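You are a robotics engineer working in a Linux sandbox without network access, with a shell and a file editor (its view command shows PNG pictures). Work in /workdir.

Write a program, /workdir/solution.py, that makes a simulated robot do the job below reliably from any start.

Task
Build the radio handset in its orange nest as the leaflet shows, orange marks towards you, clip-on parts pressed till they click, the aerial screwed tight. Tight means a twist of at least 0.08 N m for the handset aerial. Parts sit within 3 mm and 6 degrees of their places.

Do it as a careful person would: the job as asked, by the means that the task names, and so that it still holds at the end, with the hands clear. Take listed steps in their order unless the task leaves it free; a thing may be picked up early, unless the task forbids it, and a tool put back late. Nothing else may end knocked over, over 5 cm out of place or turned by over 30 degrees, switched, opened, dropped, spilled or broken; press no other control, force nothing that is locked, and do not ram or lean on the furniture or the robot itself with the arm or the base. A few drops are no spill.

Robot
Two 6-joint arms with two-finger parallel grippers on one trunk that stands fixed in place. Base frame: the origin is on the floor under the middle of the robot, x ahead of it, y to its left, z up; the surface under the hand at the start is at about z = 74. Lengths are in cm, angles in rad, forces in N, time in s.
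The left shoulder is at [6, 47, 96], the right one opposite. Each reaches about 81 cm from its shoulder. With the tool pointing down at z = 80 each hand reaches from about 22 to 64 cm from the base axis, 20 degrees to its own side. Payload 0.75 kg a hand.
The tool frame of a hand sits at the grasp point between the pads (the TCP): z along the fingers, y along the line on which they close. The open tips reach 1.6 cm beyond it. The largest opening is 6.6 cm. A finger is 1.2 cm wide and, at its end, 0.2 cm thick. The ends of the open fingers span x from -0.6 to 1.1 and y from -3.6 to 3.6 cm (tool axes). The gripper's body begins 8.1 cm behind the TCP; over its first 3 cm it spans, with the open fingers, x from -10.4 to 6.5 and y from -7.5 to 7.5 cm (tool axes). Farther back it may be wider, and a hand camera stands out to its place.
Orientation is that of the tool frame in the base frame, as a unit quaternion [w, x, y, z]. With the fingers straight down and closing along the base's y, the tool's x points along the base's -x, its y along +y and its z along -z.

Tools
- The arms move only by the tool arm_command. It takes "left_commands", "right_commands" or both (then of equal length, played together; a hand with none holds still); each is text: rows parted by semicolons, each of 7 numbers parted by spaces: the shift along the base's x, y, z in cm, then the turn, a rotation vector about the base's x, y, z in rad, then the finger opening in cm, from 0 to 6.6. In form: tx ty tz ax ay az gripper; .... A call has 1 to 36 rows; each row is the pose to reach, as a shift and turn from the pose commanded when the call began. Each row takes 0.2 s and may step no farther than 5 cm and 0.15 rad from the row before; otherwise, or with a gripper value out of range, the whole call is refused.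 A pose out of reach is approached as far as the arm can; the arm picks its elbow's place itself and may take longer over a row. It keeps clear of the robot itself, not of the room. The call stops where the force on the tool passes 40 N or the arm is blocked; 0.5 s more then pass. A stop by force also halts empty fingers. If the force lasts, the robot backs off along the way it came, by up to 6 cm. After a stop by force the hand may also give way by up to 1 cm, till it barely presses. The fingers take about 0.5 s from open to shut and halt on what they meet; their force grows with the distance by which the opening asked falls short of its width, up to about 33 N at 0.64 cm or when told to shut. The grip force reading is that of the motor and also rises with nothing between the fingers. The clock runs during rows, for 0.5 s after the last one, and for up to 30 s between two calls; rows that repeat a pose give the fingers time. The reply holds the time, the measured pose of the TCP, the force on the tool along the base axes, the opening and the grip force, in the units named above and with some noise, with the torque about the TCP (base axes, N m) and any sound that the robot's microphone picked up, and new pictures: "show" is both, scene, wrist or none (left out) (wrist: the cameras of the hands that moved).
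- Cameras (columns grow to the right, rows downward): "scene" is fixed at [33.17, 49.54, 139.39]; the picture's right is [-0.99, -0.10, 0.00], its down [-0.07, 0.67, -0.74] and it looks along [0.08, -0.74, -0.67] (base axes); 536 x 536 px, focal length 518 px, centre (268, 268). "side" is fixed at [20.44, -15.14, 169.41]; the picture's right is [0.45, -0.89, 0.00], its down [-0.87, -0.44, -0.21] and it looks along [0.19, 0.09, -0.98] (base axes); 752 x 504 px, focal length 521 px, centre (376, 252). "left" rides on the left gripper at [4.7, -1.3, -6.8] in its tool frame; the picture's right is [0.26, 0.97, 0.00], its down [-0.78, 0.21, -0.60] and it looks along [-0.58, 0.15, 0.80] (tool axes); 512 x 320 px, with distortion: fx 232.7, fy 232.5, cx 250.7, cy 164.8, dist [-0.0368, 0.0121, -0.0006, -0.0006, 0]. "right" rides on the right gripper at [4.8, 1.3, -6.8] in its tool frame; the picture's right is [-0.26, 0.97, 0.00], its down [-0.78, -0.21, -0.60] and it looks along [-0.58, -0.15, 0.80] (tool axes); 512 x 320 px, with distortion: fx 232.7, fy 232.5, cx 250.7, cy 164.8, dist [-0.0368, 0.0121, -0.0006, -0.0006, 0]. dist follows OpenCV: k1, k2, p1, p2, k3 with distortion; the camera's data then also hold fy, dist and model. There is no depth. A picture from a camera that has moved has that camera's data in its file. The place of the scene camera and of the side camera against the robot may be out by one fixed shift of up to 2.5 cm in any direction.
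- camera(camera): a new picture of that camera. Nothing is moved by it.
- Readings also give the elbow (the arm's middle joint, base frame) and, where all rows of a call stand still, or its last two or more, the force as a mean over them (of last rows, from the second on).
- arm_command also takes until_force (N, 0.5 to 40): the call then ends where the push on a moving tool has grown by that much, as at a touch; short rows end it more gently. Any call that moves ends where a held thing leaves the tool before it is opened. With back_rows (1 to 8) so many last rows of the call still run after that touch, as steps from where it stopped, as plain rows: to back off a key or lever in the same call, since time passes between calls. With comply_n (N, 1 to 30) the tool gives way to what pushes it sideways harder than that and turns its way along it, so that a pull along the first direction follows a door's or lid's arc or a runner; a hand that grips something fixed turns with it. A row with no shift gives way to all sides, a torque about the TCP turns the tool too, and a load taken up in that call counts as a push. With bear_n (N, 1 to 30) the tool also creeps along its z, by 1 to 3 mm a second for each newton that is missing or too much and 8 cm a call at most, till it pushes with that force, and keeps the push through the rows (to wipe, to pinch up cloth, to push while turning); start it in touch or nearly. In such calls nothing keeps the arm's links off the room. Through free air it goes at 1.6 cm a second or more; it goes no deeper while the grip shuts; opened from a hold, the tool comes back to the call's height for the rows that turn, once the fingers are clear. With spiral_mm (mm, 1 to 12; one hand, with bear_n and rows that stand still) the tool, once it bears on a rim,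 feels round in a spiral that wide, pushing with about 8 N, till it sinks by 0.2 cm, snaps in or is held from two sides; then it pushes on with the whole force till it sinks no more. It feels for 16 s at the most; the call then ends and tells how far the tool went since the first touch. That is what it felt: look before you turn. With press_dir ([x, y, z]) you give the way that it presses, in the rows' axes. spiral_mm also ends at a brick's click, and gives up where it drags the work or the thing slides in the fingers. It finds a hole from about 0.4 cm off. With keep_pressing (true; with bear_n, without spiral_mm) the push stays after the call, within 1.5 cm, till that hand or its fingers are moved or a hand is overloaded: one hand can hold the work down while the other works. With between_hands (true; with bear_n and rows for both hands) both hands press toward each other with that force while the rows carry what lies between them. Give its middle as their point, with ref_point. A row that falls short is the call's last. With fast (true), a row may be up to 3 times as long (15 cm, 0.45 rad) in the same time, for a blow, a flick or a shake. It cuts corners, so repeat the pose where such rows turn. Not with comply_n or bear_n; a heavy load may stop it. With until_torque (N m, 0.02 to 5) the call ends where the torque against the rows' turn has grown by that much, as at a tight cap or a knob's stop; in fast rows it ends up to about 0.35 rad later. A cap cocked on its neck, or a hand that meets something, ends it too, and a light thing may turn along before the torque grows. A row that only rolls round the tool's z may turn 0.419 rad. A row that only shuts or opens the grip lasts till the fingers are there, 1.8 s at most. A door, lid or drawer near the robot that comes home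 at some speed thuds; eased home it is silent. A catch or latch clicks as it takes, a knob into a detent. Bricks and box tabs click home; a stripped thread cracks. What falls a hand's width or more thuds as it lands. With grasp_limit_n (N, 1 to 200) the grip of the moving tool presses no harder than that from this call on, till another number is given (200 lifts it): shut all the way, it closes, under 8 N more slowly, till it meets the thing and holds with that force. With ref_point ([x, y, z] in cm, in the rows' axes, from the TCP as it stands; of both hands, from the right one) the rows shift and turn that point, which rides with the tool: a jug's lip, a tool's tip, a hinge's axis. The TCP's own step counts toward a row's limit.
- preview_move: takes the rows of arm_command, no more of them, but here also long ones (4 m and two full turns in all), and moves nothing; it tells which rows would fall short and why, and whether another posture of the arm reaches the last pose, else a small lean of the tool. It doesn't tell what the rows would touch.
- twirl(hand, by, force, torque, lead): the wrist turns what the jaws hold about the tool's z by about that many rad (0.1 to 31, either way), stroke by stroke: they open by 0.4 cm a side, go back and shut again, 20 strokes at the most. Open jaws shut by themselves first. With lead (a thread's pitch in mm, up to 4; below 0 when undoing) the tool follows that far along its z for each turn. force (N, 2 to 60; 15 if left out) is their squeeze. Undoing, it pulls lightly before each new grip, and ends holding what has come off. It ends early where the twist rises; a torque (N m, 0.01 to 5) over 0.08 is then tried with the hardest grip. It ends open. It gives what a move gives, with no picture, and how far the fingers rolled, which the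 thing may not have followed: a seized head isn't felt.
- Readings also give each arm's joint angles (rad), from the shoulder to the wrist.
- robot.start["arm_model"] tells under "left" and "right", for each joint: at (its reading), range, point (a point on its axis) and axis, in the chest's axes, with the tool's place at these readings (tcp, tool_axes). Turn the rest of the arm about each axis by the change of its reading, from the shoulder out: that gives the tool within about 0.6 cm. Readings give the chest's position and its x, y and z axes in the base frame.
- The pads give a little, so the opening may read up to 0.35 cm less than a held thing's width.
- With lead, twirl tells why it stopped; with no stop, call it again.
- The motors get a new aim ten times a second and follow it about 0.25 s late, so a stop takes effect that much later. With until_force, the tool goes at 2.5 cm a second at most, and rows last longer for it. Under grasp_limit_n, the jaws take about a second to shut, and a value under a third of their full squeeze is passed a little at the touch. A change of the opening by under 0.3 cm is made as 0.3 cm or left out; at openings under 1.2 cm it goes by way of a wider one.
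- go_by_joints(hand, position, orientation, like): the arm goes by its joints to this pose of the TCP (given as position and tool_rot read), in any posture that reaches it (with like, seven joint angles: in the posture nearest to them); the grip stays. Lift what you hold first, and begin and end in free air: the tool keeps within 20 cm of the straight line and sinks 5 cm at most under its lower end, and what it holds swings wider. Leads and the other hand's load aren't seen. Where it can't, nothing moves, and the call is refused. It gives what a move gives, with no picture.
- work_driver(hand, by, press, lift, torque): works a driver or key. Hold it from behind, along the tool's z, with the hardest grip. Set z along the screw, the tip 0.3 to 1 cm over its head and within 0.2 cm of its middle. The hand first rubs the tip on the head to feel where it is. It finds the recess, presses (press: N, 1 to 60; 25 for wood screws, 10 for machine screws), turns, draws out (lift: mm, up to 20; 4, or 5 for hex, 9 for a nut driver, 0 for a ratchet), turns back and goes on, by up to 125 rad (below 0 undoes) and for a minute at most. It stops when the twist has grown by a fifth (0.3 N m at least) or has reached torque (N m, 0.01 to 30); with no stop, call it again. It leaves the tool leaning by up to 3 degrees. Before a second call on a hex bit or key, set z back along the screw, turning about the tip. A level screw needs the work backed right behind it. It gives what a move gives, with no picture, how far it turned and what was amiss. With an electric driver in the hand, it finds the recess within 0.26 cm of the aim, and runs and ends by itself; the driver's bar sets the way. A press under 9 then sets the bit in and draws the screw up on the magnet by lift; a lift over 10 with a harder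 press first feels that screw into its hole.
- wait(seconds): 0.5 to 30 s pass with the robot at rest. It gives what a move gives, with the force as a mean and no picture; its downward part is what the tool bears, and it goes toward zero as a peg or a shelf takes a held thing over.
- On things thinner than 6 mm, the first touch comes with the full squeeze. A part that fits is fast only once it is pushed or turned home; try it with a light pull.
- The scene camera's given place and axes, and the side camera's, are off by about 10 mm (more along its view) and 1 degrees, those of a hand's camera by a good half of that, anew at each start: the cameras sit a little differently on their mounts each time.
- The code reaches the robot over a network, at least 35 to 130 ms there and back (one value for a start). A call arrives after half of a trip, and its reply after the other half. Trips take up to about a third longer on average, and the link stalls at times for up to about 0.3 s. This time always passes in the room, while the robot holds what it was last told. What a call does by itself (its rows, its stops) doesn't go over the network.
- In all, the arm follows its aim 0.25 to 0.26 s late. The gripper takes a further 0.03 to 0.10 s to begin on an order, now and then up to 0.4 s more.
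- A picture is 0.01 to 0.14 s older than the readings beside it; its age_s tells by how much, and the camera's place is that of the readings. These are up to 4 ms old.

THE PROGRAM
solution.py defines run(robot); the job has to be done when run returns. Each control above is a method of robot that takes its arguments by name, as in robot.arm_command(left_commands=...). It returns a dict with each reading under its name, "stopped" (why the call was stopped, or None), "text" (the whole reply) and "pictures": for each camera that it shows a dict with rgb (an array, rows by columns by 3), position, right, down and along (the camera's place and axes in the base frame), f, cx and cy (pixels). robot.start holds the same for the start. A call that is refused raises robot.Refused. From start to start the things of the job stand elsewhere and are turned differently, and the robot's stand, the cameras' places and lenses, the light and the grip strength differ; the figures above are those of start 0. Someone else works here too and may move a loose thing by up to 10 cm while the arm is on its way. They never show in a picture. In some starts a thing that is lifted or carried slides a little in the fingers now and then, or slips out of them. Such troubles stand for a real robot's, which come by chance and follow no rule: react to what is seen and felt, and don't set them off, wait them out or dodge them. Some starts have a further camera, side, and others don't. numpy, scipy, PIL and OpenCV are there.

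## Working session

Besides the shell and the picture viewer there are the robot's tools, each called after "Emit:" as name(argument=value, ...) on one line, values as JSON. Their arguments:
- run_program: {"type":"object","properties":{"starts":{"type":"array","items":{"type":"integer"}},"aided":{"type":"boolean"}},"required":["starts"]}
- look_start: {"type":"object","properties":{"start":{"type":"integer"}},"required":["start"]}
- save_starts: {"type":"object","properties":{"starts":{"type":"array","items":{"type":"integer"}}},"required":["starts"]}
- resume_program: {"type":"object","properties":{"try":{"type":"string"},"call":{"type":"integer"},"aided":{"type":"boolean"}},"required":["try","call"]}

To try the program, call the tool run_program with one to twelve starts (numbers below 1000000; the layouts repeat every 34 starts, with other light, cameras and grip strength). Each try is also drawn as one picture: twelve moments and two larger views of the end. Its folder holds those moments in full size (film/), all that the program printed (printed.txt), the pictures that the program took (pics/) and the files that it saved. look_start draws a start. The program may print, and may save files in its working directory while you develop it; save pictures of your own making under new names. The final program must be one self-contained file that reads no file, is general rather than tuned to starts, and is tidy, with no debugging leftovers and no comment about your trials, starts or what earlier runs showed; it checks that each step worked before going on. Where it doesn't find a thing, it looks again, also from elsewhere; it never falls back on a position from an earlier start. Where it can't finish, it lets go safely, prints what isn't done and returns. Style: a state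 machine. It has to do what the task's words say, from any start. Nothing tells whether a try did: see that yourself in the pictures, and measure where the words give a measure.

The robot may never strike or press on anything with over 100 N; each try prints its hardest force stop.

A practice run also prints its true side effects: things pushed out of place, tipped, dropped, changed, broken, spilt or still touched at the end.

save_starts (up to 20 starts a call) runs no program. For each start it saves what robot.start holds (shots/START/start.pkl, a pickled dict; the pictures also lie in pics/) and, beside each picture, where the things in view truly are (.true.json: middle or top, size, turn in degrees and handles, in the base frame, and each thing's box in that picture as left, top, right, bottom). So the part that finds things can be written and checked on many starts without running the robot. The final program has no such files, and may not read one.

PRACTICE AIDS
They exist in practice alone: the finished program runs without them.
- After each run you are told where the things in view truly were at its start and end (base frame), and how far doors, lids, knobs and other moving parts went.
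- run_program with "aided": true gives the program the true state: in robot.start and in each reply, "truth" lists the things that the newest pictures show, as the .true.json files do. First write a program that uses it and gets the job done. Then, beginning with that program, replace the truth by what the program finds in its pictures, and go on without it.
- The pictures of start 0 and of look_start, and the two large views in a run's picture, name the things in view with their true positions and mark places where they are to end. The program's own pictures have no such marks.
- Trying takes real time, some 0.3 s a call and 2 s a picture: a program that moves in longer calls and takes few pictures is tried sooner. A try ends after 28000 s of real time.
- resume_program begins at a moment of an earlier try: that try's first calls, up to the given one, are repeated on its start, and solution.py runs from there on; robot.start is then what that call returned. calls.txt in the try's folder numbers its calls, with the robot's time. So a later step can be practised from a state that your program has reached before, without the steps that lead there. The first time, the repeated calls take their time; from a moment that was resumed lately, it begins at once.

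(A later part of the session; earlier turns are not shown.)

```bash
cd /workdir; for d in runs/023*; do echo $d; cut -c1-200 $d/notes.txt | grep -v '^nest\|CHECKP\|vantage' | tr -s ' ' | awk '/\[v0/{printf "%s",$0;next}{print}'; done
```

```text
runs/023_start13
==== case t 54.5
plan [('right', 14, 15, 1.9, array([-0.1, 0. , 0.4]))]
 [v001] see case:0.79 board:0.83 button:0.44 lens:0.90
 moved [-0. 0. -0.01 -0.87 0.71 -0.02]
 miss [ 0.13 -0.04 0. ]
 width 5.69 of 5.8 miss [0.25 0.12 0.02]
 [v002] see case:0.67 nest:0.86 cover:0.67
 in hand [-0. -0. -0. -0.13 -0.01 -0.04]
 peck [0. 0.] [ 0.09 -0.01 0.18] [ 0.05 -0.08 -0.02] [1.6 1.4 8.7] []
 press 16 [ 0.05 -0.08 -0.02] [-1.9 -3.4 17.4] []
 press 21 [ 0.06 -0.08 -0.02] [ 1.9 0.9 23.6] []
 press 26 [ 0.06 -0.08 -0.02] [ 3.7 3. 26.8] []
 press 31 [ 0.06 -0.08 -0.02] [-1.5 -1.3 30.7] []
 [v003] see nest:0.68 case:0.65 cover:0.71
 [v004] see nest:0.89 case:0.63 cover:0.87
 seated off [-0. 0. 0. 0.01 0.04 0.03]
 truth ([41.8, -8.0, 75.4], -90.0, 0)
==== battery t 85.6
plan [('right', 0, 0, 0.5, array([0. , 0. , 0.7]))]
 [v005] see cover:0.54 aerial:0.91 battery:0.85 blue stick:0.84 crystal:0.66
 moved [-0. -0. -0.01 0.15 0.23 -0.05]
 miss [ 0.03 0.06 -0.03]
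 width 2.48 of 2.6 miss [ 0.06 0.08 -0.06]
 [v006] see nest:0.78 case:0.63 cover:0.82 battery:0.86
 in hand [ 0.01 -0.04 -0.01 0.1 -0.02 0. ]
 peck [0. 0.] [-0.05 -0.02 0.16] [-0.02 -0.01 0.06] [-3. -3.4 9.4] []
 press 16 [-0.02 -0.01 0.05] [-4.1 -5.5 16. ] []
 press 21 [-0.01 -0.01 0.05] [-1.4 -2.5 20.4] []
 press 26 [-0.01 -0. 0.05] [-6.3 -7.9 26. ] []
 press 31 [-0.01 -0.01 0.03] [-4.3 -7.1 30.3] []
 [v007] see nest:0.78 case:0.64 cover:0.94 battery:0.79
 [v008] see nest:0.79 case:0.68 cover:0.78 battery:0.85
 seated off [-0. 0.03 -0. 0.01 -0. -0.04]
 truth ([41.7, -8.0, 75.8], -90.0, 0)
==== board t 118.5
plan [('left', 22, 22, 2.8, array([-1.3, 0. , 0.7]))]
 [v009] see board:0.73
 moved [ 0. -0. 0. 0.16 -0.02 0.03]
 miss [ 0.02 0.04 -0.11]
 width 4.48 of 4.6 miss [-0.07 0.03 -0.18]
 [v010] see board:0.66 nest:0.74 case:0.64 battery:0.73 yellow stick:0.77 lens:0.93
 in hand [-0.01 0.01 -0.01 -0.08 -0.01 -0.04]
 peck [0. 0.] [ 0.08 -0.08 0.45] [ 0.05 -0.04 0.27] [ 5.8 -7.2 10.4] []
 peck [-0.02 0.02] [-0.01 -0.06 0.31] [-0. -0.06 0.29] [ 2.7 -4.9 11.2] []
 [v011] see nest:0.78 board:0.64 case:0.70 yellow stick:0.73
 in hand [ 0. -0. 0. -0. 0. 0.01] [-0.01 -0.02 0.21]
 peck [-0.02 0.03] [-0.01 0.13 0.51] [-0.02 0.11 0.5 ] [-5.6 6.9 8.9] []
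 peck [-0.02 0.02] [-0.09 0.06 0.22] [-0.08 0.04 0.2 ] [ 6.6 -9.8 11.5] []
 press 16 [-0. 0.05 0.08] [-4.7 5.7 15.3] ['snap']
 [v012] see nest:0.78 board:0.61 case:0.70 yellow stick:0.74
 [v013] see nest:0.81 board:0.64 case:0.62 yellow stick:0.78
 seated off [-0.01 -0. -0. -0.02 -0.01 0.11]
 truth ([41.7, -8.0, 76.6], -90.0, 0)
==== crystal t 166.5
 [v014]inspect [(0.55, array([0.08, 1. , 0. ])), (0.55, array([-0.08, -1. , -0. ])), (0.54, array([0.2 , 0.98, 0. ])), (0.53, array([-0.2 , -0.98, -0. ]))]
plan [('right', -7, -7, 2.2, array([0. , 0. , 0.7])), ('right', '', 45, 7.8, array([ 0. , -0.1, 0.8]))]
 [v015] see cover:0.55 aerial:0.14 blue stick:0.29 crystal:0.24
 moved [ 0. 0. 0. 0.1 0.04 -0.04]
Traceback (most recent call last):
 File "/workdir/dev/harness.py", line 75, in work
 w.pick(p,ch[0]);h=w.hands[ch[0].side]
 ~~~~~~^^^^^^^^^
 File "/workdir/dev/lib.py", line 1593, in pick
 raise Setback(f'the {part.name} is not where it was')
lib.Setback: the crystal is not where it was

runs/023_start33
==== case t 51.7
plan [('right', 0, 0, 0.6, array([0. , 0. , 0.4]))]
 [v001] see case:0.66 nest:0.91 cover:0.79 blue stick:0.80 button:0.68 blue cap:0.94
 moved [-0. 0. -0.02 0.51 -0.3 -0.1 ]
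 miss [ 0.1 -0.01 0.02]
 width 5.68 of 5.8 miss [0.16 0.04 0.01]
 [v002] see case:0.60 nest:0.91 cover:0.87 button:0.77 blue cap:0.97
 in hand [-0. 0. -0. 0.01 0. 0.06]
 peck [0. 0.] [-0.03 -0.06 0.1 ] [-0.01 -0.06 0.03] [-3.1 -3.7 8.3] []
 press 16 [-0. -0.06 0.01] [-0.4 -0.9 14.7] []
 press 21 [ 0.01 -0.07 0. ] [-0.5 -1.6 20.5] []
 press 26 [ 0.02 -0.07 -0.03] [ 6.4 5.8 27.9] []
 press 31 [ 0.03 -0.07 -0.03] [ 3.2 4.2 30.7] []
 [v003] see nest:0.76 case:0.57 cover:0.94 blue cap:0.98
 [v004] see nest:0.70 case:0.62 cover:0.94 board:0.32 button:0.79 blue cap:0.99
 seated off [-0. 0. 0. -0. 0.06 0.04]
 truth ([41.8, -8.0, 75.4], -90.0, 0)
==== battery t 82.1
plan [('right', 0, 0, 0.5, array([0. , 0. , 0.7]))]
 [v005] see nest:0.76 case:0.64 battery:0.71 yellow cap:0.97
 moved [-0. -0. -0.02 0.02 -0.24 0.03]
 miss [-0.12 -0.07 -0.12]
 width 2.48 of 2.6 miss [ 0.04 -0.09 -0.01]
 [v006] see nest:0.80 case:0.65 cover:0.92 battery:0.81 blue cap:0.98
 in hand [-0. -0.02 0. 0.03 -0. 0.04]
 peck [0. 0.] [-0.13 -0.35 0.1 ] [-0.12 -0.36 0.07] [-5.2 -5. 8.3] []
 press 16 [-0.1 -0.36 0.03] [-3.9 -4.7 17.6] []
 press 21 [-0.07 -0.32 0.01] [-0.8 -1.1 23.5] []
 press 26 [-0.06 -0.3 0.01] [-2.2 -3.7 27.2] []
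 press 31 [-0.06 -0.3 -0. ] [-3. -4.7 31.2] []
 [v007] see nest:0.79 case:0.65 cover:0.92 battery:0.74 blue cap:0.99
 [v008] see nest:0.77 case:0.56 cover:0.93 board:0.74 battery:0.80 blue cap:0.98
 seated off [ 0. -0.02 -0. 0.25 -0.02 0.15]
 truth ([41.7, -8.1, 75.8], -90.0, 0)
==== board t 112.1
plan [('left', 15, 15, 1.1, array([-0.1, 0. , 0.7])), ('left', '', 30, 2.3, array([-1.3, 0. , 0.7]))]
 [v009] see board:0.65 nest:0.89 blue cap:0.91
 moved [-0. 0. -0.01 0.37 0.13 -0.02]
 miss [0.17 0.03 0.11]
 width 4.49 of 4.6 miss [ 0. 0.06 -0.11]
 [v010] see board:0.56 nest:0.69 blue cap:0.90
 in hand [-0.01 -0.01 -0. -0.05 -0.01 0.05]
 miss [-0.02 -0.08 -0.11]
 [v011] see board:0.68 nest:0.78 blue cap:0.92 lens:0.85
plan [('left', 29, 30, 2.2, array([-1.3, 0. , 0.7]))]
 [v012] see board:0.67
 moved [ 0. -0. 0. 0.12 0.03 -0.02]
 miss [-0.03 0.08 -0.06]
 width 4.49 of 4.6 miss [-0.08 0.03 -0.03]
 [v013] see board:0.67 nest:0.78 case:0.61 cover:0.87 battery:0.79
 in hand [-0.02 0.07 -0.02 -0.04 -0.02 -0.11]
 peck [0. 0.] [ 0.04 -0.12 0.47] [-0.11 0.06 0.15] [ 6.3 -8.1 7.4] []
 press 16 [-0.12 0.05 0.12] [ 0.1 -1.5 16. ] []
 press 21 [-0.13 0.04 0.01] [ 8.9 -10.8 19.1] ['snap']
 [v014] see nest:0.81 board:0.50 case:0.20 cover:0.91
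 [v015] see nest:0.73 case:0.68 board:0.58 cover:0.91
 seated off [-0.01 0. -0. -0.05 -0.06 0.14]
 truth ([41.6, -7.9, 76.6], -90.0, 0)
==== crystal t 182.9
 [v016]inspect [(0.55, array([-0.72, 0.69, 0. ])), (0.5, array([0.71, 0.71, 0. ])), (0.5, array([ 0.73, -0.69, -0. ])), (0.49, array([ 0.68, -0.73, -0. ]))]
plan [('right', 0, 0, 1.2, array([0. , 0. , 0.7])), ('right', '', 45, 7.2, array([ 0. , -0.1, 0.8]))]
 [v017] see crystal:0.50
 moved [ 0. 0. 0. -0.06 -0. -0.01]
 miss [-0.08 0.02 -0.09]
 width 1.29 of 1.3 miss [-0.06 0.05 -0.15]
 [v018] see nest:0.57 case:0.15 board:0.47 crystal:0.45
 in hand [ 0. 0. -0. -0.05 0. 0. ]
 miss [-0.1 -0.12 -0.04]
 [v019] see nest:0.50 case:0.53 board:0.76 crystal:0.66
plan [('right', -44, 45, 7.3, array([ 0. , -0.1, 0.8]))]
 [v020] see nest:0.33 case:0.30 board:0.46 cover:0.47 battery:0.38 crystal:0.52 yellow cap:0.97
 moved [-0. -0. 0. 0.01 -0.04 0.03]
 miss [-0.02 -0.04 0.05]
 width 1.26 of 1.3 miss [ 0.02 -0.08 0. ]
 [v021] see nest:0.94 board:0.78 case:0.08 cover:0.93 crystal:0.38
 in hand [ 0. -0. -0. 0.05 0. 0.01]
 peck [0. 0.] [0.15 0.06 0.61] [0.2 0.04 0.58] [ 2.1 3.6 10.1] []
 peck [0. 0.] [-0.04 0.07 0.6 ] [-0.04 0.04 0.58] [2.3 6.7 8.9] []
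 [v022] see nest:0.94 board:0.80 cover:0.93 crystal:0.70
 in hand [ 0. 0.05 -0. -0.11 -0. 0.02] [-0.12 0.06 0.62]
 peck [ 0.02 -0.02] [ 0.01 -0.01 0.57] [ 0.02 -0.03 0.55] [ 0.3 -1.3 9.8] []
 peck [0.02 0.02] [ 0.02 -0.01 0.57] [ 0.05 -0.01 0.55] [ 1.5 2.4 10.3] []
 [v023] see nest:0.93 board:0.80 cover:0.93 crystal:0.44
 in hand [ 0. -0.03 -0. 0.08 0. 0.02] [-0.02 -0. 0.56]
 peck [-0.03 -0.02] [ 0.03 -0.02 0.61] [0.04 0.01 0.59] [1.8 4.5 9.8] []
 peck [-0.04 -0.03] [0. 0.02 0.6 ] [-0. 0. 0.59] [2.1 2.7 9.3] []
 [v024] see nest:0.93 board:0.80 cover:0.93 crystal:0.66
 in hand [ 0. -0.04 0. 0.1 0. -0.02] [ 0.01 -0.01 0.53]
 peck [-0.04 -0.04] [-0.04 -0.04 0.57] [-0.08 -0.05 0.54] [ 1.9 -0.7 8.5] []
 peck [0.02 0.08] [0.02 0.01 0.54] [0.03 0.03 0.52] [ 0.1 1.9 10.7] []
 [v025] see nest:0.94 board:0.78 case:0.59 cover:0.93 crystal:0.61
 in hand [-0. 0.01 0. -0.03 0. -0.04] [0.05 0.03 0.52]
 peck [ 0. -0.09] [ 0.04 -0.02 0.53] [ 0.01 -0.04 0.49] [0.9 0.4 9.8] []
 peck [0. 0.09] [-0.08 0.15 0.62] [-0.07 0.18 0.6 ] [3.5 4.1 9.1] []
 [v026] see nest:0.93 board:0.79 cover:0.93 crystal:0.68
 in hand [-0. 0.01 0. -0.05 -0. 0.02] [-0.08 0.19 0.63]
 press 16 [-0.14 0.1 0.55] [ 1.7 2.4 13.9] []
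 press 21 [-0.12 0.07 0.42] [ 3.9 4.9 19.5] []
 press 26 [-0.2 0.06 0.02] [ 3.2 2.6 22.1] []
 press 31 [-0.26 0.06 -0.15] [ 0. -3.6 30.3] []
 [v027] see nest:0.20 board:0.77 cover:0.90 crystal:0.14
 [v028] see nest:0.94 case:0.75 board:0.60 cover:0.94 crystal:0.59
 seated off [-0.05 0.04 -0.01 0.1 -0.04 -0.05]
 truth ([42.8, -8.0, 77.8], -87.0, 108)
==== button t 284.1
 [v029]inspect [(0.9, array([ 0.9 , 0.43, -0. ])), (0.9, array([ 0.91, 0.41, -0. ])), (0.82, array([-0.9 , -0.44, -0. ])), (0.81, array([-0.91, -0.41, 0. ]))]
plan [('left', -37, 52, 7.1, array([0. , 0. , 1.6]))]
 [v030] see nest:0.73 case:0.48 board:0.58 button:0.74 blue stick:0.64
 moved [-0. 0.01 -0. 0.05 -0.01 -0.05]
 miss [-0.07 0.13 -0.06]
 width 1.05 of 1.2 miss [ 0.08 -0.09 0.09]
 [v031] see nest:0.55 case:0.51 board:0.73 cover:0.88 button:0.32 crystal:0.37
 in hand [0. 0. 0. 0. 0. 0.]
 peck [0. 0.] [ 0.08 -0.12 0.57] [ 0.11 -0.17 0.54] [ 0.1 1.9 10.2] []
 peck [0. 0.] [ 0.15 -0.18 0.59] [ 0.17 -0.2 0.53] [ 1. -1.7 10.4] []
 [v032] see nest:0.89 case:0.45 board:0.69 cover:0.87 button:0.28 crystal:0.43
 in hand [0. 0. 0. 0. 0. 0.] [ 0.17 -0.22 0.54]
 peck [0. 0.] [ 0.09 -0.04 0.64] [ 0.06 -0.01 0.54] [-0.1 -1.3 8.5] []
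 peck [-0.02 0. ] [-0. -0.01 0.56] [-0.06 -0.03 0.52] [ 0.9 -0.9 9.8] []
 [v033] see nest:0.89 case:0.36 board:0.68 cover:0.88 button:0.29 crystal:0.36
 in hand [0. 0. 0. 0. 0. 0.] [-0.04 -0.04 0.52]
 peck [0. 0.02] [-0.01 0.06 0.52] [-0.01 0.05 0.49] [-0.9 3.3 10. ] []
 peck [ 0. -0.03] [-0.18 -0.05 0.52] [-0.18 -0.08 0.49] [ 1.2 -3.7 10.2] []
 [v034] see nest:0.89 case:0.41 board:0.70 cover:0.88 button:0.17 crystal:0.35
 in hand [0. 0. 0. 0. 0. 0.] [-0.15 -0.07 0.5 ]
 peck [ 0. -0.03] [ 0.04 -0.01 0.53] [ 0.05 -0.05 0.51] [-0.1 0.3 9.5] []
 peck [-0.02 0. ] [0.07 0.1 0.52] [0.08 0.06 0.49] [ 1.8 -3.2 9.4] []
 [v035] see nest:0.88 case:0.45 board:0.70 cover:0.89 button:0.51 crystal:0.32
 in hand [-0. -0.09 0. 0.01 0.02 -0.12] [ 0.34 -0.06 0.57]
 peck [-0.02 0. ] [-0.13 -0.12 0.57] [-0.15 -0.11 0.55] [-0.6 1.5 10.1] []
 peck [-0.02 0. ] [-0.07 0.09 0.47] [-0.13 0.08 0.18] [-0.3 3.3 8.6] ['snap']
 [v036] see nest:0.51 board:0.70 case:0.44 cover:0.88 button:0.27 crystal:0.34
 [v037] see nest:0.93 case:0.53 board:0.78 cover:0.89 button:0.46 crystal:0.37
 seated off [-0. -0.02 0. 0.17 -0.03 0.15]
 truth ([40.4, -9.0, 78.3], 135.0, 0)
==== blue stick t 357.6
 [v038]inspect [(0.69, array([ 0.98, -0.19, 0.02])), (0.69, array([ 0.98, -0.19, 0.02])), (0.69, array([ 0.98, -0.18, 0.02])), (0.42, array([ 0.94, -0.35, 0. ]))]
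plan [('left', -45, 45, 5.5, array([0.5, 0. , 0.9]))]
 [v039] see blue stick:0.77 lens:0.85
 moved [ 0. 0. 0. -0.02 -0.02 -0.01]
 miss [ 0.06 0.07 -0.01]
 width 2.48 of 2.6 miss [-0.01 0.12 0.06]
 [v040] see nest:0.78 case:0.72 board:0.67 cover:0.74 blue stick:0.84 button:0.49 crystal:0.49
 in hand [ 0. 0.01 -0. 0.06 -0. 0.07]
 peck [0. 0.] [ 0.22 -0.04 0.49] [ 0.19 -0.04 0.38] [ 3.5 -4. 8.6] []
 peck [0. 0.] [-0.06 -0.11 0.23] [-0.03 -0.12 0.16] [-1.6 1.4 11.9] []
 [v041] see nest:0.82 case:0.65 board:0.53 cover:0.71 blue stick:0.78 button:0.29 crystal:0.49
 in hand [-0. 0.01 -0. 0.02 -0.01 -0.03] [-0.01 -0.06 0.08]
 peck [0. 0.] [ 0.11 -0.01 0.31] [0.07 0.08 0.1 ] [-0.8 -0.7 8.6] []
 press 16 [0.06 0.06 0.08] [ 0.4 -0.5 14.6] []
 press 21 [ 0.06 0.07 -0.03] [ 0.1 -0.1 19.6] ['snap']
 [v042] see nest:0.82 case:0.70 board:0.60 cover:0.71 blue stick:0.78 button:0.27 crystal:0.51
 [v043] see nest:0.68 case:0.61 board:0.64 cover:0.76 blue stick:0.65 button:0.60 blue cap:0.95 crystal:0.57
 seated off [ 0. -0.01 0. 0. 0.01 -0.03]
 truth ([41.7, -3.7, 78.6], 90.0, 0)
==== yellow stick t 401.3
 [v044]inspect [(0.76, array([-0.44, 0.9 , -0.01])), (0.76, array([-0.45, 0.9 , -0.01])), (0.76, array([-0.44, 0.9 , -0.01])), (0.76, array([-0.45, 0.89, -0.01]))]
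plan [('right', -37, 52, 8.2, array([0.3, 0. , 0.8]))]
 [v045] see yellow stick:0.87
 moved [-0. 0. 0. 0.02 0.01 -0. ]
 miss [-0.21 -0.07 -0.25]
 width 2.48 of 2.6 miss [0.1 0.03 0.04]
 [v046] see nest:0.87 cover:0.92 case:0.58 board:0.75 yellow stick:0.84 button:0.75 crystal:0.34
 in hand [ 0. -0. 0.01 0.01 0.01 0.12]
 peck [0. 0.] [-0.11 -0.05 0.17] [-0.15 -0.1 0.02] [1. 2.2 7.1] []
 press 16 [-0.1 -0.08 -0.1 ] [-3.7 -2.4 16.8] ['snap']
 [v047] see nest:0.89 case:0.67 cover:0.91 board:0.66 yellow stick:0.83 button:0.85 crystal:0.45
 [v048] see nest:0.78 cover:0.85 case:0.58 board:0.71 yellow stick:0.77 button:0.89 blue stick:0.62 crystal:0.39
 seated off [-0. 0. -0.01 -0. -0.03 0.03]
 truth ([41.7, -12.2, 78.7], -91.0, 0)
==== cover t 441.6
plan [('right', 14, 14, 0.7, array([0., 0., 2.]))]
 [v049] see cover:0.92 nest:0.74 case:0.11 board:0.59 aerial:0.67 yellow stick:0.78 button:0.72 crystal:0.24
 moved [ 0. 0. -0. 0.01 -0.01 0.02]
 miss [ 0.01 -0.05 0.05]
 width 5.41 of 5.8 miss [0.1 0.06 0.06]
 [v050] see cover:0.32 nest:0.79 board:0.75 crystal:0.31 yellow cap:0.95
 in hand [0. 0. 0. 0. 0. 0.]
 peck [0. 0.] [0.07 2.03 3.82] [-0.06 2.04 3.78] [-0.7 0.3 10.3] []
 peck [0. 0.] [-0.01 2. 3.78] [-0.04 2.01 3.77] [1.6 1.5 9.4] []
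 [v051] see cover:0.28
 in hand [0. 0. 0. 0. 0. 0.] [-0.02 2. 3.76]
 peck [0. 0.] [0.01 1.9 3.75] [0. 1.91 3.74] [ 4.1 4.3 10.4] []
 peck [0. 0.] [0.02 1.86 3.75] [0.01 1.86 3.75] [-1.2 0.9 10.3] []
 [v052] see cover:0.35
 in hand [0. 0. 0. 0. 0. 0.] [0.01 1.86 3.74]
 peck [0. 0.] [0.04 1.77 3.74] [0.01 1.77 3.74] [-0.4 -1.5 8.5] []
 peck [0. 0.] [0.03 1.62 3.74] [0.04 1.64 3.73] [2.1 2.4 9.8] []
 [v053] see cover:0.34
 in hand [0. 0. 0. 0. 0. 0.] [0.04 1.64 3.73]
 peck [0. 0.] [0.03 1.44 3.74] [0.03 1.44 3.73] [-0.4 0. 10.1] []
 peck [0. 0.] [-0.02 1.28 3.72] [-0.04 1.29 3.72] [4.1 3.9 8. ] []
 [v054] see cover:0.35
 in hand [0. 0. 0. 0. 0. 0.] [-0.04 1.28 3.72]
 peck [0. 0.] [-0.14 1.17 3.7 ] [-0.17 1.18 3.7 ] [1. 1.8 8.8] []
 peck [0. 0.] [-0.01 1.15 3.7 ] [0.02 1.16 3.7 ] [-4. -4.5 9.7] []
 [v055] see cover:0.35
 in hand [0. 0. 0. 0. 0. 0.] [0.03 1.16 3.7 ]
 press 16 [-0.82 0.9 3.71] [-3.1 2.1 11. ] []
 press 21 [-0.88 0.87 3.69] [-2.3 2.2 18.8] []
 press 26 [-0.96 0.84 3.64] [-5.9 -0.8 22.8] []
 press 31 [-0.98 0.81 3.59] [-0.3 5.5 28.8] []
 [v056] see cover:0.35
 [v057] see cover:0.14 nest:0.14
 seated off [-0. 0. 0.02 -0.81 -0.97 3.59]
 truth ([37.1, -7.5, 76.1], -87.0, 176)
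```

```bash
cd /workdir; ls; wc -l src/*.py dev/*.py
```

```text
build.sh
dev
pics
runs
shots
solution.py
src
start0
tmp
    13 src/00_head.py
   214 src/10_geom.py
   189 src/20_parts.py
   238 src/30_vision.py
    45 src/35_hand.py
   145 src/40_arm.py
    96 src/45_belief.py
   219 src/50_plan.py
   148 src/55_motion.py
   197 src/60_scene.py
   178 src/70_work.py
    13 dev/a1.py
    11 dev/a2.py
     6 dev/a3.py
    13 dev/a4.py
    50 dev/base0.py
    14 dev/c1.py
    12 dev/c2.py
     8 dev/c3.py
    18 dev/c4.py
     8 dev/c5.py
    11 dev/common.py
    13 dev/d1.py
    12 dev/d2.py
    22 dev/eng0.py
    43 dev/f1.py
    55 dev/f2.py
    14 dev/f3.py
    82 dev/harness.py
    21 dev/k1.py
    30 dev/k2.py
    19 dev/kin.py
     6 dev/lay.py
    18 dev/leaf.py
  1702 dev/lib.py
    38 dev/m1.py
    59 dev/m2.py
    88 dev/m3.py
    67 dev/m4.py
    75 dev/m5.py
    15 dev/mont.py
    16 dev/nests.py
    22 dev/nests2.py
     8 dev/off.py
    36 dev/p1.py
    25 dev/p2.py
    35 dev/p3.py
    19 dev/ph.py
    26 dev/s1.py
    16 dev/show.py
    49 dev/t1.py
    26 dev/t2.py
     6 dev/truth.py
    64 dev/viz.py
    11 dev/z1.py
    10 dev/z2.py
  4594 total
```

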